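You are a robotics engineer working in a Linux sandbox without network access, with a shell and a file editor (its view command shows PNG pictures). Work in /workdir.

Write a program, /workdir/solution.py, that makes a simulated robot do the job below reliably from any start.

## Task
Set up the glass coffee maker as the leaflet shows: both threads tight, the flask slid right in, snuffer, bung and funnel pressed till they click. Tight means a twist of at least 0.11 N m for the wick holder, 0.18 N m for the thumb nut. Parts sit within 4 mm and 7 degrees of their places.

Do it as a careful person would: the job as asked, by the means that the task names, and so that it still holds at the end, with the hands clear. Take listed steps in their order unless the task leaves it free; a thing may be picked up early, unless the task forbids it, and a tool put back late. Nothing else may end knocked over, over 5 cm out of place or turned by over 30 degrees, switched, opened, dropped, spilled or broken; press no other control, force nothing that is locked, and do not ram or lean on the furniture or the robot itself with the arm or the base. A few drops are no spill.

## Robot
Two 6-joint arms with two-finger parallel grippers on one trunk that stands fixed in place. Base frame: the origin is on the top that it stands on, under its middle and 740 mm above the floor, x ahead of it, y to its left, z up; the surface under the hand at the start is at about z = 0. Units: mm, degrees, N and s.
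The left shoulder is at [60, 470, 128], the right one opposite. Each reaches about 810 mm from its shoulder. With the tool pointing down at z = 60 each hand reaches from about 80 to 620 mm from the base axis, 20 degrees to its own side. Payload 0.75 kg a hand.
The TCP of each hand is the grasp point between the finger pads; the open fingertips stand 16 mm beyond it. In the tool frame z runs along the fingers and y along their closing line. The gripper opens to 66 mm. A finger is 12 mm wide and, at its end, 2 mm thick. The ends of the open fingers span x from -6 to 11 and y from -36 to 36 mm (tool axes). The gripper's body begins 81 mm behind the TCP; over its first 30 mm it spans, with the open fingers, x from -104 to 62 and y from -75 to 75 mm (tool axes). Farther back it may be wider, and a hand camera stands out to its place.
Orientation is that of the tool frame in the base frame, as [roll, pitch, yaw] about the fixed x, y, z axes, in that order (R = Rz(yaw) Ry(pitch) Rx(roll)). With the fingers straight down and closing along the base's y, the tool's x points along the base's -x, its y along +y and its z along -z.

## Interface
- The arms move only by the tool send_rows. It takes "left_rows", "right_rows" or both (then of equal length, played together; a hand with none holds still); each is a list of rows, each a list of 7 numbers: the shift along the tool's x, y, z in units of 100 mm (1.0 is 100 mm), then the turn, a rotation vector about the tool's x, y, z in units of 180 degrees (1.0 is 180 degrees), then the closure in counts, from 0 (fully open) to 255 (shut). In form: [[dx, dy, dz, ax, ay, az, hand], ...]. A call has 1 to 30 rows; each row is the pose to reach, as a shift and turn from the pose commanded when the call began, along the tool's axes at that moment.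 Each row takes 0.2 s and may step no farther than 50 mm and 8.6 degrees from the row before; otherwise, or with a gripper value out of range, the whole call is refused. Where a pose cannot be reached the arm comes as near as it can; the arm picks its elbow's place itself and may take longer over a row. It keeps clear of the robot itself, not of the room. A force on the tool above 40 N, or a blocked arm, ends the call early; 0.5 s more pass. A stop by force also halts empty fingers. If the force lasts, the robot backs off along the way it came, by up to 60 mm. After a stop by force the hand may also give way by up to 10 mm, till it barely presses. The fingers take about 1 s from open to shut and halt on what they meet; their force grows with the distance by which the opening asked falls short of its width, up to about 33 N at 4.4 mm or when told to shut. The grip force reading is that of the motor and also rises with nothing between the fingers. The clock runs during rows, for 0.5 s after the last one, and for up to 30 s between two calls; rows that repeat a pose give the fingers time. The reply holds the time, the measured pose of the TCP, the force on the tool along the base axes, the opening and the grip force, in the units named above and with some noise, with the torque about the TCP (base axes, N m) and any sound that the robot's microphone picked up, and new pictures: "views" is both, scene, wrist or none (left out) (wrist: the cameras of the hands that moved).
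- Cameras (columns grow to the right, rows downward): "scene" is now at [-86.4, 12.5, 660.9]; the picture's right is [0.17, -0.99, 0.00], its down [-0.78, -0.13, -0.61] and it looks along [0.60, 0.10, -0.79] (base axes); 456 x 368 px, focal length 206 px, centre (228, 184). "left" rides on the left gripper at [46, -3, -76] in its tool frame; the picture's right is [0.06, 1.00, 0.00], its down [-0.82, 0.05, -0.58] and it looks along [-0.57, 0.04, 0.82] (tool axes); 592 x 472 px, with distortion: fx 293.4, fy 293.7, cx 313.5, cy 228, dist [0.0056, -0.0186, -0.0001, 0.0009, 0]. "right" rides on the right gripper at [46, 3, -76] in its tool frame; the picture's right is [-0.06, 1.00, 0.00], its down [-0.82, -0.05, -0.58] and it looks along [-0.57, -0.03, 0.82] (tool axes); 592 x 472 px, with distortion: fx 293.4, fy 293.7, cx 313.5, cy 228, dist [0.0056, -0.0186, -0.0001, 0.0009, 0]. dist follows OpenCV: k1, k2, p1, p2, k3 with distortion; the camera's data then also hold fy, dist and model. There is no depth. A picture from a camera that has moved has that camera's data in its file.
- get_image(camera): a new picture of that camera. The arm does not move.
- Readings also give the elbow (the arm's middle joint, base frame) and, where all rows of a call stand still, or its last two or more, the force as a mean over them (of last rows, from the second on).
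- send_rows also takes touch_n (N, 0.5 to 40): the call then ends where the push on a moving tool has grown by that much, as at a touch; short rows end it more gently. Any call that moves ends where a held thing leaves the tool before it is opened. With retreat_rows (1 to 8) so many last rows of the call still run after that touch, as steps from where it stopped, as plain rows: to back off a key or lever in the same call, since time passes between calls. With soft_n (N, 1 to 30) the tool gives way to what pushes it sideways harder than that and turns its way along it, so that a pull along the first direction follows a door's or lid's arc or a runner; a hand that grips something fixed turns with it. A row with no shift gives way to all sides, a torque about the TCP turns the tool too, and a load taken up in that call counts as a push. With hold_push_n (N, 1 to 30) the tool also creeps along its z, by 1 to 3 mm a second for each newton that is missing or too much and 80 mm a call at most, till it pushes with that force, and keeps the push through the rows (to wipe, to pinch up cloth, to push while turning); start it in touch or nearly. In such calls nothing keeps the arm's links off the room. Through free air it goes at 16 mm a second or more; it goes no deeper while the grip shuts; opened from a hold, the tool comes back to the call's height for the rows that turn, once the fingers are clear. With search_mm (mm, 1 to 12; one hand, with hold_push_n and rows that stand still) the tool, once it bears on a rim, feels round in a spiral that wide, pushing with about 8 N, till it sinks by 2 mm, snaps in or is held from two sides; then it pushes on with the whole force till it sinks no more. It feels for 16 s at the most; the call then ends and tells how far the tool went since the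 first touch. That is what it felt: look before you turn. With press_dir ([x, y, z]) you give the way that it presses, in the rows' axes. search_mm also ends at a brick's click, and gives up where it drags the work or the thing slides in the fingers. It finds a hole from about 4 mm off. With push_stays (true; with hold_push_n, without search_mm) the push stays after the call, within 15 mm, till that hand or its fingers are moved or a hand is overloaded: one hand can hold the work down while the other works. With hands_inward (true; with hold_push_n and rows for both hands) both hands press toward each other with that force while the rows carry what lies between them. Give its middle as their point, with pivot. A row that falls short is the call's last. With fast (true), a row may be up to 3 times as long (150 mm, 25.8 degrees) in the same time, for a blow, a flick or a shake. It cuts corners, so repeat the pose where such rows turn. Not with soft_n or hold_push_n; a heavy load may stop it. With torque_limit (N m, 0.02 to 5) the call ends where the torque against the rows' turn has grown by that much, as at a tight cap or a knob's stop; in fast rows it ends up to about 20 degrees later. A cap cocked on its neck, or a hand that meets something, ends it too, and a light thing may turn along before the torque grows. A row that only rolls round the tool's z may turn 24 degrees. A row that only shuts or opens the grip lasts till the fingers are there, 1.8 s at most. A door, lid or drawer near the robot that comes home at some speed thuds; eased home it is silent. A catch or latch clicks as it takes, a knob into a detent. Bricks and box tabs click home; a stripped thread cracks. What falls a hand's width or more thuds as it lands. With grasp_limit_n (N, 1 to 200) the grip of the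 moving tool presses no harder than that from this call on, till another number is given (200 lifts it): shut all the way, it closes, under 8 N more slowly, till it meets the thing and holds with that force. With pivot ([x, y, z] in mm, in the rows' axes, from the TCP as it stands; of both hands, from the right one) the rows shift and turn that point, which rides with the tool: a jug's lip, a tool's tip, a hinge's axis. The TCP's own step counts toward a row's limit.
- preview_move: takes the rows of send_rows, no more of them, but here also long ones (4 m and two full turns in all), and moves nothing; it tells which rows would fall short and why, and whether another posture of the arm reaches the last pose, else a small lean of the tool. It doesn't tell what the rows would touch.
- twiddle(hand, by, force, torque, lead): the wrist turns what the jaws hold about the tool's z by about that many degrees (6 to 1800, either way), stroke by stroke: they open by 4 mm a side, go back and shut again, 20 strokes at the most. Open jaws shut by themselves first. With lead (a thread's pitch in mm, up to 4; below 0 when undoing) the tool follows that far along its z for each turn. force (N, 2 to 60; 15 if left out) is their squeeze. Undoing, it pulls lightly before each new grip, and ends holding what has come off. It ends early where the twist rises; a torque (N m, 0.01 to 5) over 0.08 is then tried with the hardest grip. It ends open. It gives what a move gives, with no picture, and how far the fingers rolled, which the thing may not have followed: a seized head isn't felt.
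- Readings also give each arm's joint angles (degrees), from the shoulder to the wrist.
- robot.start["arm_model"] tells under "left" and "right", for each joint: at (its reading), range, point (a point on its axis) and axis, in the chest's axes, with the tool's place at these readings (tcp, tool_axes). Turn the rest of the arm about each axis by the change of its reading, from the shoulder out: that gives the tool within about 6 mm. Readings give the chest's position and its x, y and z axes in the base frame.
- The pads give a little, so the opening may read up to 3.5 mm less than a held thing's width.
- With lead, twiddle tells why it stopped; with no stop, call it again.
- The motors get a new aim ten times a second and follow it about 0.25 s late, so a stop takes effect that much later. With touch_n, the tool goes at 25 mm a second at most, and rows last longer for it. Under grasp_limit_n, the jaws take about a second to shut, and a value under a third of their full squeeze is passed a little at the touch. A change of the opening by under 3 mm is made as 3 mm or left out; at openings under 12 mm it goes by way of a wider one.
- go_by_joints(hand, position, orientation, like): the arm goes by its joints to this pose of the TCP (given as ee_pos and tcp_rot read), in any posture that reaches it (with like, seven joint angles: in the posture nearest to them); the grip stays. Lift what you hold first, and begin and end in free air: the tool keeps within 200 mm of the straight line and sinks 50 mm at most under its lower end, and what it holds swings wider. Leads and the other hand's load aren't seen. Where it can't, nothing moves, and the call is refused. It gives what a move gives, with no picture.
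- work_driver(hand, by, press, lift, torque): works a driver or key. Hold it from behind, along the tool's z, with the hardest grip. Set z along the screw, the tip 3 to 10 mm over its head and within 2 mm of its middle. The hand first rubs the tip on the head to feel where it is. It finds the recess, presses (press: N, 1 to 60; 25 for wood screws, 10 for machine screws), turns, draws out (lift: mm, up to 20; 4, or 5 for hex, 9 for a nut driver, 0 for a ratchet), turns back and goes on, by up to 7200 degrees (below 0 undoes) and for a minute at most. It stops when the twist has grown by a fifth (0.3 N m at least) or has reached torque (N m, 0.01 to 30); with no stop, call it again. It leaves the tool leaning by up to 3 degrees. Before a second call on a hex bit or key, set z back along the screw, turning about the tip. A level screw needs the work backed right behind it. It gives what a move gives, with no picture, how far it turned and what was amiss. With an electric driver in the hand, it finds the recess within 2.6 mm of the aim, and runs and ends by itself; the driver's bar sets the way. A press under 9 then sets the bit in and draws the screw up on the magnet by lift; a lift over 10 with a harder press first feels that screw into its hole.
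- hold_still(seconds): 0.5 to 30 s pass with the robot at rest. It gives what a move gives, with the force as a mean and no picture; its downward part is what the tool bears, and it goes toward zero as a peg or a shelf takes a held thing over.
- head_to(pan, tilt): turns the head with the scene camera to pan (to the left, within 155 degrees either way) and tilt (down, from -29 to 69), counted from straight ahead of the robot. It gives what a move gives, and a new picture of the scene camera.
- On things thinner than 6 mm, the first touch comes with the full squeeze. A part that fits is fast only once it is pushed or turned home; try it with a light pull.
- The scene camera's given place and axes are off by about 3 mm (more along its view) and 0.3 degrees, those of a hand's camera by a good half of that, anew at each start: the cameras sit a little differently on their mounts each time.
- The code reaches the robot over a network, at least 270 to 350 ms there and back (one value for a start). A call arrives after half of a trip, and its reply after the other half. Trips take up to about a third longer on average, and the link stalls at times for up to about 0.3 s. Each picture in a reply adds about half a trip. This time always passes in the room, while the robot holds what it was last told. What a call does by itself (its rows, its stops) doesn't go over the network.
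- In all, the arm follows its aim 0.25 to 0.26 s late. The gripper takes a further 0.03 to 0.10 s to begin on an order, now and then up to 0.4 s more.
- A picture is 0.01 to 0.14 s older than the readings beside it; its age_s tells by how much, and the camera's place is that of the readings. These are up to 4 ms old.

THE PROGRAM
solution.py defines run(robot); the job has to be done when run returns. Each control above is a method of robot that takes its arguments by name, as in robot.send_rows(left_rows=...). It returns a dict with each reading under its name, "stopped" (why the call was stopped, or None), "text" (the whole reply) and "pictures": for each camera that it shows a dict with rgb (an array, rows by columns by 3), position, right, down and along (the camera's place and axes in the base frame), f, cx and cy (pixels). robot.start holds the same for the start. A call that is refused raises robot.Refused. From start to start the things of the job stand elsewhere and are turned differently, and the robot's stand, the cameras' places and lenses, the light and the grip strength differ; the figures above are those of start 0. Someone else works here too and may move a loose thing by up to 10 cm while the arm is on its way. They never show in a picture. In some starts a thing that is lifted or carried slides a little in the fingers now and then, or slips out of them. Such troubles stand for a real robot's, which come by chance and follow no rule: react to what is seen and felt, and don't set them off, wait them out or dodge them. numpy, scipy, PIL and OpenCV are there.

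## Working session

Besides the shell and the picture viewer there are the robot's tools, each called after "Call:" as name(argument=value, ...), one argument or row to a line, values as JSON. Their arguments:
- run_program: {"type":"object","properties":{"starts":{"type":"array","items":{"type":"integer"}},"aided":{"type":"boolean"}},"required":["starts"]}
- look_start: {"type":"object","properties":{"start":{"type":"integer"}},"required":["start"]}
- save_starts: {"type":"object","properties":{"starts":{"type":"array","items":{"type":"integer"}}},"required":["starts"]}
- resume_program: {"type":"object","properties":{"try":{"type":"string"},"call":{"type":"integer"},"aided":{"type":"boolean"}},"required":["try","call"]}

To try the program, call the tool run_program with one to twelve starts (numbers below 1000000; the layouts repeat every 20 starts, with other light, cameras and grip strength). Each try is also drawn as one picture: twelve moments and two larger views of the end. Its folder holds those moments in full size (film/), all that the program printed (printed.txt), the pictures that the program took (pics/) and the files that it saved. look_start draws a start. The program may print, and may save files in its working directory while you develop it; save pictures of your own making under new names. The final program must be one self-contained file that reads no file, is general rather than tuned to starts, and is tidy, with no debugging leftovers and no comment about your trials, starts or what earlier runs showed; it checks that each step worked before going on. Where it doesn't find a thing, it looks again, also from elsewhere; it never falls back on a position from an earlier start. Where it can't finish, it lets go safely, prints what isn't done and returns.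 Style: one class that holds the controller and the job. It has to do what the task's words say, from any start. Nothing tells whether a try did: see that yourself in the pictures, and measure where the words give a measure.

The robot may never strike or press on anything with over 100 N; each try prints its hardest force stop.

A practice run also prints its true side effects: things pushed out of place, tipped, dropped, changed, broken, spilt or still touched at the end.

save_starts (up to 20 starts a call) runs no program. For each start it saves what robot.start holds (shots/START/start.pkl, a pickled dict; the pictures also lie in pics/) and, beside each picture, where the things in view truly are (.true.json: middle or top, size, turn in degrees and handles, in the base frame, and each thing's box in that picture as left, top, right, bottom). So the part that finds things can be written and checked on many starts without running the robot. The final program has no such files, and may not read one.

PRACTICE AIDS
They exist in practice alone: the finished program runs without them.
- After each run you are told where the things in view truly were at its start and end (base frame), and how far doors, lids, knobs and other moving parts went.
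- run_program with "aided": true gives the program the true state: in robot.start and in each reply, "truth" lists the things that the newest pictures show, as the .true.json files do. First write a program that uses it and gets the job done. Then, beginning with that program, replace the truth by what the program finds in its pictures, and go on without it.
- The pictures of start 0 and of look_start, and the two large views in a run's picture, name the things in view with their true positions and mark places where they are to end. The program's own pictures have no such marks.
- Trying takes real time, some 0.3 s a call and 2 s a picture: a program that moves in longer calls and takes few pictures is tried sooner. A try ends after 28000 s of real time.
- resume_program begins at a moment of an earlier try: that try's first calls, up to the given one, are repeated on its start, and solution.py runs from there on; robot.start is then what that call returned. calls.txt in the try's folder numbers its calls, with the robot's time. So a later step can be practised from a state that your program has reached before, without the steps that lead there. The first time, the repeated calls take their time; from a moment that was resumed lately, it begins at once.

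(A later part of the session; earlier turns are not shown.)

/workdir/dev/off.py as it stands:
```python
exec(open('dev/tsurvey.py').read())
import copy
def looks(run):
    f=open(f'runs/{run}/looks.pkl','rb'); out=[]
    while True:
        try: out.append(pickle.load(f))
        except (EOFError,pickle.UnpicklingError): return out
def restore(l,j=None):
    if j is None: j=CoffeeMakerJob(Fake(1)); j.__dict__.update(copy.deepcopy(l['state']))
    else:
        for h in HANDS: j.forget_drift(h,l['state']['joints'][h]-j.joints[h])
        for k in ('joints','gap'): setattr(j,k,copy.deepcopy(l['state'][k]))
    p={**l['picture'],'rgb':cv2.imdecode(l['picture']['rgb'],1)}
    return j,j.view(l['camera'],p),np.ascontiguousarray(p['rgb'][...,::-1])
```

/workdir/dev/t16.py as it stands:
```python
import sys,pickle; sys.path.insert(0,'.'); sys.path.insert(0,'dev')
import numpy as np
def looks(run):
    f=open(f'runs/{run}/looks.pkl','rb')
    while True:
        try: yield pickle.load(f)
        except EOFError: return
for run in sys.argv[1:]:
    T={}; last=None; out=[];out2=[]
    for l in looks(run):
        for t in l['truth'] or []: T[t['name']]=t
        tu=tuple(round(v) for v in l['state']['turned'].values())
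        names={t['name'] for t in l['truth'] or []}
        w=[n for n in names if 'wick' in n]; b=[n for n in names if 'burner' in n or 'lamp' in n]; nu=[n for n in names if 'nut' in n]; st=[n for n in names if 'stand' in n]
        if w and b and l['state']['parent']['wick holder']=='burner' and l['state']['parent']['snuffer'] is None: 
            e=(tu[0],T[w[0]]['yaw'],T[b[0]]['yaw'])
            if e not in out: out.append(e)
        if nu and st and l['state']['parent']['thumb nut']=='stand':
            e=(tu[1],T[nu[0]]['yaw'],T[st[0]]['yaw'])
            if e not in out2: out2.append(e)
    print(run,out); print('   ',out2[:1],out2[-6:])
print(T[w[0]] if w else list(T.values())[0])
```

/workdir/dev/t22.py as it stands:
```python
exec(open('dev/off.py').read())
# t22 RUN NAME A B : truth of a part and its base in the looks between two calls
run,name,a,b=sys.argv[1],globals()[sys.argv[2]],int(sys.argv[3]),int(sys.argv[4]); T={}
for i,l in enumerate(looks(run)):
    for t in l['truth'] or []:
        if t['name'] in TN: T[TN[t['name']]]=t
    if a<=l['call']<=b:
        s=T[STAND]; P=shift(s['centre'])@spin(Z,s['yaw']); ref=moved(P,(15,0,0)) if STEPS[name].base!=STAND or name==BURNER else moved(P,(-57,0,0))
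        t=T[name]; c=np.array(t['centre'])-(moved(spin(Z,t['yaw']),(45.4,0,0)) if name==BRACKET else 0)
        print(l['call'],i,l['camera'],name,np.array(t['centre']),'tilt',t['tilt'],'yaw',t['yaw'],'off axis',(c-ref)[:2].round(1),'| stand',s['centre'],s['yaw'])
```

```bash
cd /workdir && ./sl 045_start8 579 18;  ./sl 045_start8 602 14; python3 dev/t22.py 045_start8 FLASK 560 630 | cut -c1-110
```

```text
561 t1330 line_up/glide l n6 p[150. 2.3 207.4] F[ 0. 2.9 -2.1] g51.1
562 t1332 line_up/settle l n7 p[153. -3.6 207.2] F[ 1.1 -1.6 -0.2] g51.1
563 t1334 line_up/settle l n7 p[151.9 -1.1 206.5] F[-0.4 1.8 -2.4] g51.1
 misfit flask [ 0.45 -0.09 -0.42] lean 0.2 doubt 0.30
 misfit flask [ 0.45 -0.09 -0.42] lean 0.2 doubt 0.30
566 t1340 slide_in l n4 p[153.3 -8.9 207.5] F[-1.1 7.3 -3.4] g51.1
567 t1342 slide_in l n4 p[153.7 -14.7 208.1] F[-1.1 7.6 -3.9] g51.1
568 t1344 slide_in l n4 p[154.6 -21.8 208.4] F[-0.1 7.9 -3.4] g51.1
569 t1346 slide_in l n4 p[155. -27.9 208.2] F[-0.4 8.5 -3.5] g51.1
570 t1347 slide_in l n4 p[155.5 -34.7 207.9] F[-0.5 7.9 -5.1] g51.1
571 t1349 slide_in l n4 p[156.3 -41. 208. ] F[-1. 8.5 -4.9] g51.1
572 t1350 slide_in l n4 p[156.6 -47.3 207.7] F[-0.8 8.7 -4.5] g51.1
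573 t1352 slide_in l n4 p[157.3 -54.4 207.4] F[ 0. 8.8 -4.7] g51.1
574 t1354 slide_in l n3 p[157.2 -56.4 207.6] F[ 0.1 0.1 -1.1] g51.1
575 t1355 slide_in l n3 p[157.2 -56.9 205.2] F[ 0.3 -7. 1.7] g51.1
 misfit flask [ 0.42 -0.34 3.43] lean 0.3 doubt 0.88
576 t1357 press_home/press l n4 p[157.1 -56.9 205.2] F[ 0.1 0.2 -0.9] g51.1
 misfit flask [-0.72 -0.1 2.41] lean 0.5 doubt 0.28
579 t1365 glide l n16 p[151.3 -2. 205.7] F[ 0.1 -1.6 -2.7] g51.1
!!! the flask did not go in ['step', 'install']
=== install flask call 579 t1365 wall 1059 cpu 130
 misfit flask [-0.53 -0.07 -0.2 ] lean 0.3 doubt 0.29
 misfit flask [-0.53 -0.07 -0.2 ] lean 0.3 doubt 0.29
589 t1393 slide_in l n4 p[152.9 -7.6 207.1] F[-0.8 6.8 -4.1] g51.1
590 t1395 slide_in l n4 p[153.6 -15.2 207.1] F[-1.3 7.6 -3.6] g51.1
591 t1397 slide_in l n4 p[154.6 -21.3 206.8] F[-0.1 7.2 -3.8] g51.1
592 t1398 slide_in l n4 p[155.2 -28.5 207. ] F[-1. 7.5 -4.5] g51.1
593 t1400 slide_in l n4 p[155.7 -34.8 207. ] F[-0.5 7.4 -3.9] g51.1
594 t1402 slide_in l n4 p[156. -41.5 206.6] F[-1.2 8.5 -4.6] g51.1
595 t1403 slide_in l n4 p[156.8 -48.7 206.9] F[-1.8 9. -4.5] g51.1
596 t1405 slide_in l n4 p[157. -55.3 207.4] F[-1.3 9.7 -4.3] g51.1
597 t1406 slide_in l n3 p[157.2 -55.7 207.9] F[-1.1 4.6 -3.1] g51.1
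598 t1408 slide_in l n3 p[156.9 -56.3 205.8] F[-0.8 -5.9 2.4] g51.1
 misfit flask [ 1.14 -0.03 3.8 ] lean 0.5 doubt 0.85
599 t1410 press_home/press l n4 p[157. -56.3 205.8] F[ 0.1 2.6 -2.5] g51.1
 misfit flask [-0.22 -0.42 2.66] lean 0.7 doubt 0.28
602 t1418 glide l n16 p[151.5 -3. 204.6] F[ 0. -1.5 -2.5] g51.1
!!! the flask did not go in ['step', 'install']
=== install flask call 602 t1418 wall 1117 cpu 140
560 107 right flask [154.  38. 145.] tilt 0 yaw -144.0 off axis [-5.2 85.1] | stand [161.0, -62.0, 104.0] 97.0
564 108 left flask [154.   8. 142.] tilt 0 yaw -144.0 off axis [-5.2 55.1] | stand [161.0, -62.0, 104.0] 97.0
565 109 right flask [154.   8. 142.] tilt 0 yaw -144.0 off axis [-5.2 55.1] | stand [161.0, -62.0, 104.0] 97.0
577 110 left flask [160. -48. 141.] tilt 0 yaw -144.0 off axis [ 0.8 -0.9] | stand [161.0, -62.0, 104.0] 97.0
578 111 right flask [160. -48. 141.] tilt 1 yaw -144.0 off axis [ 0.8 -0.9] | stand [161.0, -62.0, 104.0] 97.0
582 112 left flask [151.  38. 143.] tilt 0 yaw -145.0 off axis [-8.2 85.1] | stand [161.0, -62.0, 104.0] 97.0
584 113 right flask [151.  38. 144.] tilt 0 yaw -145.0 off axis [-8.2 85.1] | stand [161.0, -62.0, 104.0] 97.0
587 114 left flask [155.   7. 143.] tilt 0 yaw -145.0 off axis [-4.2 54.1] | stand [161.0, -62.0, 104.0] 97.0
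588 115 right flask [155.   7. 143.] tilt 0 yaw -145.0 off axis [-4.2 54.1] | stand [161.0, -62.0, 104.0] 97.0
600 116 left flask [161. -47. 142.] tilt 1 yaw -145.0 off axis [1.8 0.1] | stand [161.0, -62.0, 104.0] 97.0
601 117 right flask [161. -47. 142.] tilt 1 yaw -145.0 off axis [1.8 0.1] | stand [161.0, -62.0, 104.0] 97.0
605 118 left flask [151.  38. 145.] tilt 1 yaw 85.0 off axis [-8.2 85.1] | stand [161.0, -62.0, 104.0] 97.0
607 119 right flask [151.  37. 145.] tilt 1 yaw 85.0 off axis [-8.2 84.1] | stand [161.0, -62.0, 104.0] 97.0
612 120 left flask [154.   8. 143.] tilt 0 yaw 85.0 off axis [-5.2 55.1] | stand [161.0, -62.0, 104.0] 97.0
613 121 right flask [154.   8. 143.] tilt 0 yaw 85.0 off axis [-5.2 55.1] | stand [161.0, -62.0, 104.0] 97.0
625 122 left flask [160. -48. 141.] tilt 1 yaw 85.0 off axis [ 0.8 -0.9] | stand [161.0, -62.0, 104.0] 97.0
626 123 right flask [160. -48. 142.] tilt 1 yaw 85.0 off axis [ 0.8 -0.9] | stand [161.0, -62.0, 104.0] 97.0
629 124 left flask [160. -47. 139.] tilt 0 yaw 85.0 off axis [0.8 0.1] | stand [161.0, -62.0, 104.0] 97.0
630 125 right flask [160. -47. 139.] tilt 0 yaw 85.0 off axis [0.8 0.1] | stand [161.0, -62.0, 104.0] 97.0
```

```bash
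cd /workdir && grep -E "^[0-9]+ LOOK|^      flask|===" runs/045_start3/log.txt | grep -B1 -E "flask|===" | grep -v "^--" | cut -c1-130 | head -40; python3 dev/t16.py 045_start3 045_start5 045_start8 045_start13 045_start14 045_start17 | cut -c1-220
```

```text
4 LOOK 0 scene <module>/begin/begin
      flask        ok n103 fit0.66 ev23 chi0 d783 mv[ 3.   1.4 -4.3 -0.   0.2  0. ] err[ 4.3 -2.  -0.5] tilt 0.0/0
11 LOOK 4 right begin/begin/peer
=== install burner call 11 t35 wall 35 cpu 9
60 LOOK 19 left _run_code/<module>/install
=== install wick holder call 62 t165 wall 160 cpu 38
100 LOOK 30 left _run_code/<module>/install
=== install wick holder call 101 t258 wall 250 cpu 58
149 LOOK 46 left _run_code/<module>/install
=== screw wick holder call 150 t373 wall 363 cpu 87
248 LOOK 54 right _run_code/<module>/screw
      flask        NO n117 fit0.05 ev-9 chi0 d316 mv[ 0.2 -0.6 -0.  -0.   0.  -0. ] err[135.2 -63.1  23.5] tilt 0.0/92
=== install snuffer call 248 t593 wall 509 cpu 104
250 LOOK 55 scene install/pick/seek
      flask        NO n103 fit0.10 ev-14 chi1 d775 mv[-2.4 -1.2  3.3 -0.   0.6  0.1] err[135.3 -63.1  23.5] tilt 0.0/92
313 LOOK 74 left _run_code/<module>/install
=== install bracket call 314 t757 wall 650 cpu 134
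351 LOOK 85 left _run_code/<module>/install
=== install thumb nut call 352 t848 wall 722 cpu 149
354 LOOK 86 scene install/pick/seek
      flask        NO n103 fit0.08 ev-15 chi0 d776 mv[-2.4 -1.   2.9  0.1  0.4  0.1] err[133.9 -61.8  23.5] tilt 0.0/92
400 LOOK 100 left _run_code/<module>/install
=== screw thumb nut call 401 t959 wall 800 cpu 161
558 LOOK 113 right _run_code/<module>/screw
=== screw thumb nut call 561 t1372 wall 1157 cpu 182
589 LOOK 117 right _run_code/<module>/screw
=== install flask call 592 t1441 wall 1200 cpu 189
597 LOOK 118 scene install/pick/seek
      flask        NO n103 fit0.09 ev-15 chi1 d777 mv[-2.1 -1.1  3.2  0.   0.5  0. ] err[133.6 -62.   23.5] tilt 0.0/92
600 LOOK 119 left seek/overlook/peer
      flask        NO n382 fit0.06 ev-9 chi1 d382 mv[-2.2  0.9 -0.2  0.1  0.4 -0.1] err[133.6 -62.   23.5] tilt 0.0/92
607 LOOK 121 left seek/overlook/peer
      flask        NO n397 fit0.08 ev-11 chi0 d352 mv[ 0.5 -0.1 -0.4  0.   0.1 -0. ] err[133.6 -61.9  23.6] tilt 0.0/92
609 LOOK 122 left seek/overlook/peer
      flask        NO n65 fit0.06 ev1 chi0 d406 mv[-0.   0.6  0.1  0.1  0.   0. ] err[133.4 -61.8  23.6] tilt 0.0/92
611 LOOK 123 left seek/overlook/peer
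      flask        NO n374 fit0.06 ev-3 chi1 d358 mv[-0.9 -0.9  0.2 -0.1 -0.  -0. ] err[133.5 -61.8  23.6] tilt 0.0/92
613 LOOK 124 left seek/overlook/peer
      flask        NO n173 fit0.06 ev-7 chi0 d348 mv[-0.4 -0.3  0.1 -0.  -0.  -0. ] err[133.8 -61.8  23.6] tilt 0.0/92
615 LOOK 125 left seek/overlook/peer
045_start3 [(0, 77.0, 46.0), (125, -48.0, 45.0), (250, -173.0, 44.0), (375, 63.0, 43.0), (500, -61.0, 43.0), (625, 175.0, 42.0), (736, 60.0, 30.0)]
    [(0, -98.0, 115.0)] [(1350, -8.0, 114.0), (1575, 127.0, 114.0), (1800, -98.0, 114.0), (2025, 37.0, 114.0), (2195, -133.0, 114.0), (2211, -140.0, 114.0)]
045_start5 [(0, 113.0, -119.0), (0, -117.0, 11.0), (125, 117.0, 10.0), (250, 2.0, 8.0), (375, -123.0, 7.0), (500, 114.0, 6.0), (625, -11.0, 5.0), (750, -131.0, -3.0)]
    [(0, 78.0, 77.0)] [(1125, 35.0, 73.0), (1350, 170.0, 73.0), (1575, -55.0, 71.0), (1800, 81.0, 71.0), (2025, -143.0, 71.0), (2202, 46.0, 64.0)]
045_start8 [(0, 99.0, 14.0), (120, -25.0, 13.0), (240, -140.0, 12.0), (360, 107.0, 13.0), (480, -6.0, 12.0), (600, -119.0, 11.0), (720, 129.0, 10.0), (760, 97.0, 7.0)]
    [(0, -121.0, 97.0)] [(1350, -27.0, 97.0), (1575, 110.0, 97.0), (1800, -115.0, 97.0), (2025, 20.0, 97.0), (2186, -140.0, 97.0), (2202, -148.0, 97.0)]
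045_start13 [(0, 16.0, -131.0), (125, -108.0, -131.0), (250, 130.0, -131.0), (375, 2.0, -133.0), (500, -116.0, -132.0), (625, 120.0, -134.0), (748, 0.0, -147.0)]
    [] []
045_start14 [(0, -32.0, -142.0), (55, -87.0, -141.0), (110, -142.0, -142.0), (165, 163.0, -142.0), (220, 108.0, -142.0), (275, 54.0, -142.0), (330, -3.0, -142.0), (385, -57.0, -142.0), (440, -112.0, -143.0), (495, -167.0
    [(0, -141.0, 69.0)] [(1125, 175.0, 68.0), (1350, -49.0, 68.0), (1575, 86.0, 68.0), (1800, -139.0, 68.0), (2025, -4.0, 67.0), (2206, 176.0, 61.0)]
045_start17 [(0, 35.0, 82.0), (140, -99.0, 81.0), (280, 125.0, 81.0), (420, -8.0, 80.0), (560, -145.0, 79.0), (700, 80.0, 77.0), (770, 19.0, 67.0)]
    [(0, 7.0, -129.0)] [(1100, -13.0, -130.0), (1320, 128.0, -129.0), (1540, -93.0, -129.0), (1760, 47.0, -129.0), (1980, -172.0, -129.0), (2184, -14.0, -130.0)]
{'name': 'wick holder', 'centre': [197.0, -23.0, 46.0], 'size': [31.0, 31.0, 27.0], 'yaw': 19.0, 'tilt': 0, 'foot_top_z': [32.0, 59.0]}
```

```bash
cd /workdir && ls && wc -l src/*.py && cat src/a_geometry.py src/d_task.py
```

```text
dev
lg
mk.sh
mkp.sh
old
pics
rs
runs
shots
sl
solution.py
src
start0
t11out
tab.py
  220 src/a_geometry.py
  179 src/b_shapes.py
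  183 src/c_vision.py
   69 src/d_task.py
  361 src/e_world.py
  234 src/f_motion.py
   74 src/g_survey.py
  371 src/h_skills.py
 1691 total
"""Set up the glass coffee maker with two arms.

Poses are 4 x 4 matrices; lengths are in mm, angles in degrees and forces in N.
"""
from collections import namedtuple
from contextlib import suppress
from functools import cache
from types import SimpleNamespace

import cv2
import numpy as np
from scipy.spatial.distance import cdist
from scipy.spatial.transform import Rotation

X, Y, Z = range(3)
UP = np.array([0.0, 0.0, 1.0])
PROBE = 1e-3


# ------------------------------------------------------------------ poses

def shift(*offset):
    """Pure shift, given as three numbers or as an array of vectors."""
    offset = np.asarray(offset[0] if len(offset) == 1 else offset, float)
    pose = np.tile(np.eye(4), offset.shape[:-1] + (1, 1))
    pose[..., :3, 3] = offset
    return pose


def spin(axis, degrees):
    """Pure turn about X, Y or Z."""
    angle = np.radians(np.asarray(degrees, float))
    i, j = (axis + 1) % 3, (axis + 2) % 3
    pose = np.tile(np.eye(4), angle.shape + (1, 1))
    pose[..., i, i] = pose[..., j, j] = np.cos(angle)
    pose[..., j, i] = np.sin(angle)
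    pose[..., i, j] = -np.sin(angle)
    return pose


def nudge(six):
    """The pose with this shift and rotation vector."""
    six = np.asarray(six, float)
    pose = shift(six[..., :3])
    pose[..., :3, :3] = Rotation.from_rotvec(np.radians(six[..., 3:])).as_matrix()
    return pose


def six_of(pose):
    """The shift and rotation vector of a pose."""
    turn = Rotation.from_matrix(pose[..., :3, :3]).as_rotvec()
    return np.concatenate([pose[..., :3, 3], np.degrees(turn)], -1)


def scatter(doubts, frame=np.eye(4)):
    """The covariance of a pose, from standard deviations along and about the axes of a frame given in its own."""
    moves = six_of(frame @ nudge(PROBE * np.diag(doubts)) @ inv(frame)) / PROBE
    return moves.T @ moves


def facing(point, direction):
    """A frame at a point with its z axis along a direction."""
    return (shift(point) @ spin(Z, np.degrees(np.arctan2(direction[1], direction[0])))
            @ spin(Y, np.degrees(np.arctan2(norm(direction[:2]), direction[2]))))


def carry(pose, points):
    return points @ np.swapaxes(pose[..., :3, :3], -1, -2) + pose[..., None, :3, 3]


def line(start, end, mm, degrees):
    """Poses on the straight way from start to end, at most these steps apart."""
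    way = six_of(inv(start) @ end)
    count = int(max(norm(way[:3]) / mm, norm(way[3:]) / degrees)) + 1
    return start @ nudge(np.arange(1, count + 1)[:, None] / count * way)


def moved(pose, point):
    return (pose @ [*point, 1])[..., :3]


def lean_of(pose):
    """How far a pose's z axis is from upright."""
    return np.degrees(np.arccos(np.clip(pose[..., 2, 2], -1, 1)))


def heading_of(pose):
    return np.degrees(np.arctan2(pose[..., 1, 0], pose[..., 0, 0]))


def wrap(degrees):
    return (np.asarray(degrees) + 180) % 360 - 180


def norm(vectors):
    return np.linalg.norm(vectors, axis=-1)


def unit(vectors):
    return vectors / np.maximum(norm(vectors), 1e-9)[..., None]


inv = np.linalg.inv


# -------------------------------------------------------------------- arm

HANDS = ("left", "right")
OTHER = {"left": "right", "right": "left"}
UPPER_ARM = np.array([59.55, 0.0, 300.0])
FOREARM, HAND_LENGTH = 300.0, 199.8
JOINT_AXES = (Z, Y, Y, Z, Y, Z)
JOINT_OFFSETS = shift([(0, 0, 0), (0, 0, 0), UPPER_ARM, (0, 0, FOREARM), (0, 0, 0), (0, 0, 0)])
JOINT_LOW = np.array([-170.0, -60, 14, -170, 12, -170])
JOINT_HIGH = np.array([170.0, 66, 170, 170, 122, 170])
JOINT_EFFORT = np.array([1.0, 1.0, 0.8, 0.5, 0.5, 0.3])
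LINK_WEIGHTS = ((1, 7.8, (42, 0, 210)), (2, 7.4, (0, 0, 165)), (5, 9.3, (-6, 0, 90)))
FRICTION = np.array([0.32, 0.55, 0.38, 0.06, 0.06, 0.2])
SAG = np.array([0.0, 0.15, 0.15, 1.3, 0.6, 0.0])
COMPLIANCE = np.degrees(1 / np.array([43.0, 265, 227, 20, 37.1, 22]))
CHART_SCALE = np.array([6.0, 1, 1, 1.2, 3, 3])
WIDEST = 66.0
PAD = shift(0, 0, 8)


def links(shoulder, joints):
    """The frames after each joint and, last, that of the tool."""
    frames = [shift(shoulder)]
    for k, axis in enumerate(JOINT_AXES):
        frames.append(frames[-1] @ JOINT_OFFSETS[k] @ spin(axis, joints[..., k]))
    return np.stack(frames[1:] + [frames[-1] @ shift(0, 0, HAND_LENGTH)], -3)


def twists(frames):
    """Per joint, the motion (shift at the origin, turn) that one radian of it gives."""
    axes = np.stack([frames[..., k, :3, axis] for k, axis in enumerate(JOINT_AXES)], -2)
    return np.concatenate([np.cross(frames[..., :6, :3, 3], axes), axes], -1)


def joint_torques(frames, point, force):
    """The torques (N m) that a force at a point exerts on the joints."""
    wrench = np.concatenate([np.broadcast_to(force, point.shape), np.cross(point, force)], -1)
    return (twists(frames) @ wrench[..., None])[..., 0] / 1000


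def own_weight(joints):
    frames = links(np.zeros(3), joints)
    return sum(joint_torques(frames, moved(frames[..., link, :, :], centre), -weight * UP)
               * (np.arange(6) <= link) for link, weight, centre in LINK_WEIGHTS)


def inverse(shoulder, pose):
    """The joints for a tool pose, elbow up and wrist bent forward."""
    wrist = pose[..., :3, 3] - HAND_LENGTH * pose[..., :3, 2] - shoulder
    upper, crank = norm(UPPER_ARM), np.arctan2(UPPER_ARM[0], UPPER_ARM[2])
    bend = np.arccos(np.clip((norm(wrist) ** 2 - upper ** 2 - FOREARM ** 2) / (2 * upper * FOREARM), -1, 1))
    lean = (np.arctan2(norm(wrist[..., :2]), wrist[..., 2]) - crank
            - np.arctan2(FOREARM * np.sin(bend), upper + FOREARM * np.cos(bend)))
    arm = np.degrees([np.arctan2(wrist[..., 1], wrist[..., 0]), lean, bend + crank])
    rest = np.swapaxes(spin(Z, arm[0]) @ spin(Y, arm[1] + arm[2]), -1, -2) @ pose
    hand = np.degrees([np.arctan2(rest[..., 1, 2], rest[..., 0, 2]), np.arccos(np.clip(rest[..., 2, 2], -1, 1)),
                       np.arctan2(rest[..., 2, 1], -rest[..., 2, 0])])
    return np.stack([*arm, *hand], -1)


def joint_room(joints):
    return np.minimum(joints - JOINT_LOW, JOINT_HIGH - joints).min(-1)


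def chart(shoulder, pose):
    """A tool pose as azimuth, radius and height round a shoulder, heading from that azimuth, bank and tilt."""
    x, y, z = pose[:3, 3] - shoulder
    azimuth, heading, bank, tilt = np.degrees([np.arctan2(y, x), np.arctan2(-pose[0, 1], pose[1, 1]),
                                               np.arcsin(pose[2, 1]), np.arctan2(-pose[2, 0], -pose[2, 2])])
    return np.array([azimuth, np.hypot(x, y), z, wrap(heading - azimuth), bank, tilt])


def unchart(shoulder, charted):
    azimuth, radius, z, heading, bank, tilt = np.moveaxis(charted, -1, 0)
    return (shift(shoulder) @ spin(Z, azimuth) @ shift(np.stack([radius, 0 * z, z], -1))
            @ spin(Z, heading) @ spin(X, bank) @ spin(Y, 180 - tilt))


def hand_pose(point, heading, tilt):
    """The tool with its pads at a point, closing level; tilt swings the fingers from straight down toward heading."""
    return shift(point) @ spin(Z, heading) @ spin(Y, 180 - np.asarray(tilt, float)) @ inv(PAD)


def paired(balls):
    """Balls (x, y, z, radius) and their mirror images across y."""
    balls = np.array(balls, float)
    return np.vstack([balls, balls * [1, -1, 1, 1]])


def finger_balls(gap):
    return paired([(1.5 + edge * x, gap / 2 + y, z, radius) for edge in (-1, 1) for x, y, z, radius in (
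        (5.5, 1, 14, 2), (6, 2, 8, 2.5), (7.5, 2.5, 1, 3), (9, 4, -8, 4), (11, 5, -19, 5.5), (13, 7, -32, 7.5),
        (15, 10, -48, 11), (12, 14, -68, 16))])


def finger_slices(gap):
    """The corners of convex pieces that make up the fingers."""
    cuts = [[(3 + edge * width, gap / 2 + y, z) for edge in (-1, 1) for y in (0, thickness)]
            for z, width, thickness in FINGER_CUTS]
    pieces = np.array([near + far for near, far in zip(cuts, cuts[1:])])
    return np.vstack([pieces, pieces * [1, -1, 1]])


FINGER_CUTS = ((16, 6, 2), (6, 8.5, 4.6), (-10, 12, 8.7), (-28, 17, 13.3), (-42, 23, 17), (-46, 22, 42), (-72, 22, 42))
HAND_BALLS = np.vstack([
    [(48, 0, -80, 15), (28, 0, -88, 13), (0, 0, -100, 22), (-45, 0, -125, 20), (0, 0, -130, 36), (0, 0, -165, 34),
     (0, 0, -200, 38)],
    paired([(-72, 8, -120, 19), (-92, 12, -104, 20), (-102, 12, -122, 19)]),
    paired([(x, y, -96, 15) for x in (-8, 8) for y in (20, 42, 63)])])
ARM_BALLS = ([(1, (0, 0, z), 32) for z in range(60, 271, 30)] + [(1, (0, 0, 300), 42), (2, (0, 0, 0), 45)]
             + [(2, (0, 0, z), 30 if z < 150 else 36) for z in range(30, 271, 30)])
ARM_END, HAND_END = len(ARM_BALLS), len(ARM_BALLS) + len(HAND_BALLS)
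FIXED_BALLS = np.vstack([
    paired([(60, 470, 10, 112), (60, 470, 110, 85), (-50, 470, 10, 68), (-100, 470, 10, 68), (-145, 470, 10, 68)]),
    [(0, 0, 20, 54)] + [(-0.25 * z, 0, z, 19) for z in range(60, 560, 12)]])


# --------------------------------------------------------------- the task

# What a part goes on, its pose there, how far above that it begins to enter, the height and width at which it is
# gripped, and the push that seats it. Threaded parts are given where they rest on the start of their threads.
Step = namedtuple("Step", "base seat entry grip width push")
STEPS = {
    BURNER: Step(STAND, shift(0, 0, 6), 6, 17, 52, 4),
    WICK: Step(BURNER, shift(0, 0, 30.5), 5.5, 12.5, 30.6, 4),
    SNUFFER: Step(WICK, shift(0, 0, 14.8), 12.2, 13, 18, 24),
    BRACKET: Step(STAND, POST @ shift(0, 0, 176), 31, 12, 23.2, 5),
    NUT: Step(STAND, POST @ shift(0, 0, 201.7), 5.3, 16, 27.6, 4),
    FLASK: Step(BRACKET, shift(72, 0, -100), 4, 121.5, 51.8, 0),
    BUNG: Step(FLASK, shift(0, 0, 113.7), 12.3, 25, 42, 28),
    FUNNEL: Step(BUNG, shift(0, 0, -88.3), 112, 212, 2.5, 30),
    ROD: Step(FUNNEL, shift(0, 0, 90), 127, 110, 13, 0),
    LID: Step(FUNNEL, shift(0, 0, 212), 5, 28, 20.4, 0),
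}
CLICKING = (SNUFFER, BUNG, FUNNEL)
LEEWAY = {BUNG: 1.0, FUNNEL: 1.3, ROD: 2.5}

# Degrees till a thread seats, mm a turn, N m a degree from there on, the twist to reach and the push while turning.
Thread = namedtuple("Thread", "run pitch stiffness twist push")
THREADS = {WICK: Thread(720, 2, 0.007, 0.16, 17), NUT: Thread(2160, 1, 0.013, 0.29, 3)}

# How far things may give way, along and about their own axes, when something is fitted onto them.
PLAY = {STAND: (2, 2, 0, 0, 0, 1.5), BURNER: (0.7, 0.7, 0, 0, 0, 0), BRACKET: (0.2, 0.2, 0, 0.3, 0.5, 0.7),
        FLASK: (1.5, 1.5, 0.2, 1, 1, 0)}
RIM, NECK = 32.5, 105


def approach(name):
    """A part's way to its seat, as offsets from there; it is lined up at the second and let go at the last."""
    if name == FLASK:
        return np.array([(85, 0, 4), (55, 0, 4), (-1.5, 0, 4), (-1.5, 0, -1)])
    entry = STEPS[name].entry
    return np.outer([entry + (25 if entry < 100 else 15), entry + 3, 24 * (name == ROD)], UP)


def loose_gap(name):
    return max(STEPS[name].width + 11, 24)


def backed(pose, mm):
    """A tool pose drawn back and up."""
    return shift(np.multiply.outer(mm, UP / 2)) @ pose @ shift(np.multiply.outer(mm, -UP / 2))


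def nose(name):
    """The point of a part that has to find its way in."""
    return UP * NECK * (name == FLASK)


def grasp_of(name, heading, tilt, aside=0):
    """The tool's pose in a part's frame; the pads rise with the tilt, so that the fingers reach no lower."""
    angle = np.radians(np.abs(tilt))
    height = STEPS[name].grip + np.maximum(8 * np.cos(angle) + 6 * np.sin(angle) - 8, 0) * (name != FUNNEL)
    return spin(Z, heading) @ hand_pose(np.stack(np.broadcast_arrays(0, aside, height), -1), 0, tilt)


def grasps_of(name):
    """Kinds of grasp with their drawbacks; in each, the tool's poses that differ by a turn about the part's axis."""
    headings = np.arange(0, 360, 15)
    if name == FUNNEL:
        return [(abs(tilt - 50) / 2, grasp_of(name, headings, tilt, aside))
                for tilt in (40, 45, 50, 55, 60) for aside in (-RIM, RIM)]
    turns = [[0], [180]] if name == BRACKET else [headings]
    return [(max(tilt / 4, -tilt / 2), grasp_of(name, turn, tilt)) for tilt in (-30, -20, -10, 0, 10, 20, 30, 40, 45, 50, 55, 60) for turn in turns]
```

```bash
cd /workdir && cat src/f_motion.py
```

```text
    # ------------------------------------------------------------- moving

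    def read(self, reply):
        self.reply = reply
        self.heard += "".join(line for line in reply["text"].splitlines() if "heard" in line)
        for hand in HANDS:
            pose = shift(reply[hand + "_ee_pos"])
            pose[:3, :3] = Rotation.from_euler("xyz", reply[hand + "_tcp_rot"], degrees=True).as_matrix()
            joints = inverse(self.shoulder[hand], pose)
            self.forget_drift(hand, joints - self.joints.get(hand, joints))
            self.read_tool[hand], self.joints[hand], self.gap[hand] = pose, joints, reply[hand + "_finger_gap"]

    def resync(self, hand):
        """Take the arm to be at rest and unloaded, so that its reading tells its order."""
        self.order[hand], self.slack[hand] = self.joints[hand] - SAG * own_weight(self.joints[hand]), np.zeros(6)

    def send(self, hand, orders, **options):
        """Play joint orders as rows; true if they ran to their end."""
        ends = np.vstack([self.order[hand], orders])
        tools = links(self.shoulder[hand], ends)[:, 6]
        steps = six_of(inv(tools[:-1]) @ tools[1:])
        counts = np.maximum(norm(steps[:, :3]) / 42, norm(steps[:, 3:]) / 7.5).astype(int) + 1
        orders = np.vstack([np.linspace(a, b, count + 1)[1:] for a, b, count in zip(ends, ends[1:], counts)])
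        closure = round(255 * (1 - self.opening[hand] / WIDEST))
        for first in range(0, len(orders), 30):
            batch = np.vstack([self.order[hand], orders[first:first + 30]])
            poses = links(self.shoulder[hand], batch)[:, 6]
            steps = six_of(inv(poses[0]) @ poses[1:]) / np.repeat([100, 180], 3)
            self.read(self.robot.send_rows(**{hand + "_rows": [[*step, closure] for step in steps.tolist()]}, **options))
            self.order[hand] = batch[-1]
            halted = self.reply["stopped"] or "out of reach" in self.reply["text"]
            if halted:
                self.resync(hand)
            self.mind_load(hand)
            if halted:
                return False
        return True

    def mind_load(self, hand):
        """Notice when the fingers have shut on nothing."""
        name = self.held(hand)
        if name and self.gap[hand] < 1:
            self.put(name, None, shift(self.pose(name)[:3, 3] * [1, 1, 0]), np.zeros(6))
            self.lost.add(name)
            raise RuntimeError(f"the {name} slipped out of the fingers")

    def grip(self, hand, opening):
        opening = min(opening, WIDEST)
        if opening != self.opening[hand]:
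            self.opening[hand] = opening
            self.send(hand, self.order[hand][None])

    def orders_for(self, hand, path):
        """The orders that make the joints' readings go on from the first of a path despite friction and sag."""
        at, orders = path[0], []
        for joints in path[1:]:
            moving = np.abs(joints - at) > 0.04
            self.came[hand] = np.where(moving, np.sign(joints - at), self.came[hand])
            self.slack[hand] = np.where(moving, FRICTION * self.came[hand], self.slack[hand])
            at = np.where(moving, joints, at)
            orders.append(at + self.slack[hand])
        return np.array(orders) - SAG * own_weight(path[1:])

    def drive(self, hand, path):
        """Follow a path of joint readings through free air, and ease off at its end so that the arm does not creep."""
        orders = self.orders_for(hand, np.vstack([self.joints[hand], path]))
        arrived = self.send(hand, np.vstack([orders, orders[-1], orders[-1] - self.slack[hand]]))
        self.resync(hand)
        if not arrived:
            raise RuntimeError(f"the {hand} arm was stopped: {self.reply['stopped'] or 'out of reach'}")

    def glide(self, hand, goal, step=8.0):
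        """Go straight to a pose."""
        self.drive(hand, self.solve(hand, line(self.pose(hand), goal, step, 3)))

    def settle(self, hand, goal, onward, tip=PAD[:3, 3], within=0.6):
        """Bring a point of the tool onto its line; each joint arrives the way that it will go on."""
        target = self.solve(hand, goal)
        ahead = self.solve(hand, shift(10 * onward) @ goal) - target
        sense = np.where(np.where(np.abs(ahead) > 0.1, ahead, self.came[hand]) >= 0, 1, -1)
        for _ in range(5):
            miss = moved(goal, tip) - moved(self.pose(hand), tip)
            against = self.came[hand] != sense
            if norm(np.cross(miss, onward)) < within and abs(miss @ onward) < 2 * within and not against[:3].any():
                break
            back = sense * (0.15 + FRICTION / 2) * (against | ((target - self.joints[hand]) * sense < 0.04))
            self.drive(hand, target - np.outer([1, 1, 0.6, 0.25, 0], back))
            within *= 1.15

    def bearing(self, hand, joints, force, tip=PAD[:3, 3]):
        """What to add to the joints' orders so that a point of the tool exerts a force."""
        frames = self.true_links(hand, joints)
        return COMPLIANCE * joint_torques(frames, moved(frames[..., 6, :, :], tip), force)

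    def press(self, hand, force, tip=PAD[:3, 3], correction=0):
        """Make a point of the tool exert a force from where it is, and no other."""
        joints = self.joints[hand]
        load = self.bearing(hand, joints, force, tip)
        self.slack[hand] = FRICTION * np.sign(load) * (np.abs(load) > norm(force) / 100)
        order = joints + correction + load + self.slack[hand] - SAG * own_weight(joints)
        self.send(hand, np.linspace(self.order[hand], order, 4)[[1, 2, 3, 3]])

    def follow(self, hand, way):
        """Go along a charted way, slowly at both ends."""
        dense = np.vstack([way[:1]] + [np.linspace(a, b, 41)[1:] for a, b in zip(way, way[1:])])
        tools = unchart(self.shoulder[hand], dense)
        path, steps = self.solve(hand, tools), six_of(inv(tools[:-1]) @ tools[1:])
        effort = np.max([norm(steps[:, :3]) / 30, norm(steps[:, 3:]) / 6, np.abs(np.diff(path, axis=0)).max(1) / 7], 0)
        gone = np.r_[0, np.cumsum(effort + 1e-9)]
        count = int(gone[-1]) + 4
        pace = np.minimum(np.minimum(np.arange(1, count + 1) / 2, np.arange(count, 0, -1) / 4), 1)
        marks = np.cumsum(pace) / pace.sum() * gone[-1]
        self.drive(hand, np.stack([np.interp(marks, gone, angles) for angles in path.T], -1))

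    def route(self, hand, goal, margin=18.0):
        """Charted corners of a short, clear way to a pose, or None: trees grow from both ends till they meet."""
        shoulder = self.shoulder[hand]
        ends = np.array([chart(shoulder, self.pose(hand)), chart(shoulder, goal)])

        def rooms(charted):
            joints = self.solve(hand, unchart(shoulder, charted))
            return np.minimum(self.clearance(hand, joints).min(1), margin + 4 * joint_room(joints))

        at_ends = rooms(ends)

        def clear(starts, stops):
            """The margin may dwindle toward an end that lies close to something."""
            verdicts = np.ones(len(starts), bool)
            for spacing in (70, 10):
                legs = [np.linspace(a, b, int(norm((b - a) * CHART_SCALE) / spacing) + 3)
                        for a, b in zip(starts[verdicts], stops[verdicts])]
                if legs:
                    path = np.vstack(legs)
                    needed = (at_ends[:, None] - 1 + 0.15 * cdist(ends * CHART_SCALE, path * CHART_SCALE)).min(0)
                    verdicts[verdicts] = np.logical_and.reduceat(rooms(path) >= np.minimum(margin, needed),
                                                                 np.cumsum([0] + [len(leg) for leg in legs[:-1]]))
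            return verdicts

        trees, tried = ([ends[:1]], [ends[1:]]), set()
        for attempt in range(14):
            tips = [np.array([way[-1] for way in tree]) for tree in trees]
            lengths = [np.array([norm(np.diff(way, axis=0) * CHART_SCALE).sum() for way in tree]) for tree in trees]
            cost = cdist(tips[0] * CHART_SCALE, tips[1] * CHART_SCALE) + lengths[0][:, None] + lengths[1]
            cost *= self.random.uniform(1, 1 + attempt / 8, cost.shape)
            pairs = [pair for pair in zip(*np.unravel_index(cost.argsort(None), cost.shape)) if pair not in tried][:24]
            tried.update(pairs)
            first, second = np.array(pairs, int).reshape(-1, 2).T
            for index in np.flatnonzero(clear(tips[0][first], tips[1][second])):
                way, kept = np.vstack([trees[0][first[index]], trees[1][second[index]][::-1]]), [0]
                while kept[-1] < len(way) - 1:
                    later = np.arange(kept[-1] + 1, len(way))
                    kept.append(later[clear(way[[kept[-1]] * len(later)], way[later])].max(initial=later[0]))
                return way[kept]
            for tree, own, others in zip(trees, tips, tips[::-1]):
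                roots = self.random.integers(len(tree), size=16)
                shoots = own[roots] + ((self.random.normal(size=(16, 6)) * [6, 50, 50, 15, 0, 0] + [0, 0, 90, 0, 0, 0])
                                       * self.random.uniform(0, 1.4, (16, 1)))
                shoots += (self.random.choice(others, 16) - shoots) * self.random.uniform(0, 1, (16, 6)) ** 4
                if not self.held(hand) or attempt > 6:
                    shoots[:, 5] += self.random.normal(size=16) * 15
                tree += [np.vstack([tree[root], shoot])
                         for root, shoot, fine in zip(roots, shoots, clear(own[roots], shoots)) if fine]
        return None

    def limbs(self, hand, joints, riders=np.zeros((0, 4))):
        """Centres and radii of balls that cover an arm and its hand, and of those that ride on the tool."""
        frames, balls = self.true_links(hand, joints), np.vstack([HAND_BALLS, riders])
        arm = np.stack([moved(frames[..., link, :, :], centre) for link, centre, _ in ARM_BALLS], -2)
        return (np.concatenate([arm, carry(frames[..., 6, :, :], balls[:, :3])], -2),
                np.r_[[radius for _, _, radius in ARM_BALLS], balls[:, 3]])

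    def riders(self, hand, gap=None, ignore=()):
        """Balls that cover the fingers and what they hold."""
        load = [carry(self.within(hand, name), HULLS[name]) for name in self.family(hand)[1:] if name not in ignore]
        return np.vstack([finger_balls(self.gap[hand] if gap is None else gap)]
                         + [np.c_[points, np.ones(len(points))] for points in load])

    def clearance(self, hand, joints, riders=None, ignore=(), partner=None):
        """For each posture and ball of an arm, its room from anything else; the bulky balls keep more.

        The other arm is taken in the postures given as partner, else as it stands.
        """
        centres, radii = self.limbs(hand, joints, self.riders(hand) if riders is None else riders)
        radii[:ARM_END] += 8
        radii[ARM_END:HAND_END] += 2
        inside = np.minimum(centres[..., 1] - self.sides[0], self.sides[1] - centres[..., 1]) + OVERHANG + 8
        room = np.minimum(centres[..., 2], inside) - radii
        things = [(SHAPES[name], self.pose(name), BULK[name], 0) for name in THINGS
                  if name not in (*ignore, *self.family(hand))]
        things += [(TRUNK, np.eye(4), 700, 0)]
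        things += [(ARM_BASE, shift(self.shoulder[side] * [1, 1, 0]), 200, ARM_END * (side == hand)) for side in HANDS]
        for solids, pose, size, first in things:
            near = norm(centres - pose[:3, 3]) < size + radii + 30
            near[:, :first] = False
            gaps = distance_to(solids, carry(inv(pose), centres[near])) - radii[np.nonzero(near)[1]]
            room[near] = np.minimum(room[near], gaps)
        room = np.minimum(room, beyond(self.leaflet, centres) - radii - 10)
        body, upper = slice(ARM_END, HAND_END), slice(0, ARM_END - 6, 2)
        own = norm(centres[:, body, None] - centres[:, None, upper]) - radii[upper]
        room[:, body] = np.minimum(room[:, body], own.min(-1) - radii[body] + 10)
        for posture in [self.joints[OTHER[hand]]] if partner is None else partner:
            others, sizes = self.limbs(OTHER[hand], posture, finger_balls(self.gap[OTHER[hand]]))
            near = norm(centres[..., None, :] - others[[6, 14, ARM_END + 3]]).min(-1) < 280
            apart = (cdist(centres[near], others) - sizes).min(-1) - radii[np.nonzero(near)[1]] - 8
            room[near] = np.minimum(room[near], apart)
        return room

    def trouble(self, hand, poses, **surroundings):
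        """For each row of tool poses, how near its worst one comes to a joint's end or to anything else."""
        joints = self.solve(hand, poses)
        slack = joint_room(joints).min(1)
        costs = np.where(slack > 0, 15 * np.exp(-np.abs(slack) / 3), np.inf)
        for first in range(0, (slack > 0).sum(), 50):
            rows = np.flatnonzero(slack > 0)[first:first + 50]
            room = self.clearance(hand, joints[rows].reshape(-1, 6), **surroundings)
            room[:, HAND_END:] += 5 * (room[:, HAND_END:] > 0)
            room = room.reshape(len(rows), -1)
            costs[rows] += np.where(room.min(1) > 0, np.sqrt((3000 * np.exp(-np.abs(room) / 2.5)).sum(1)), np.inf)
        return costs

    def go_to_best(self, hand, poses, costs):
        """Travel to the cheapest of some poses that a way leads to; gives its index."""
        costs = costs + self.random.normal(size=len(costs)) * self.daring
        for _ in range(4):
            best = costs.argmin()
            if costs[best] == np.inf:
                break
            way = self.route(hand, poses[best])
            if way is not None:
                self.follow(hand, way)
                return best
            costs[norm(six_of(inv(poses[best]) @ poses) * [1, 1, 1, 3, 3, 3]) < 90] = np.inf
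        raise RuntimeError(f"no clear way for the {hand} arm")
```

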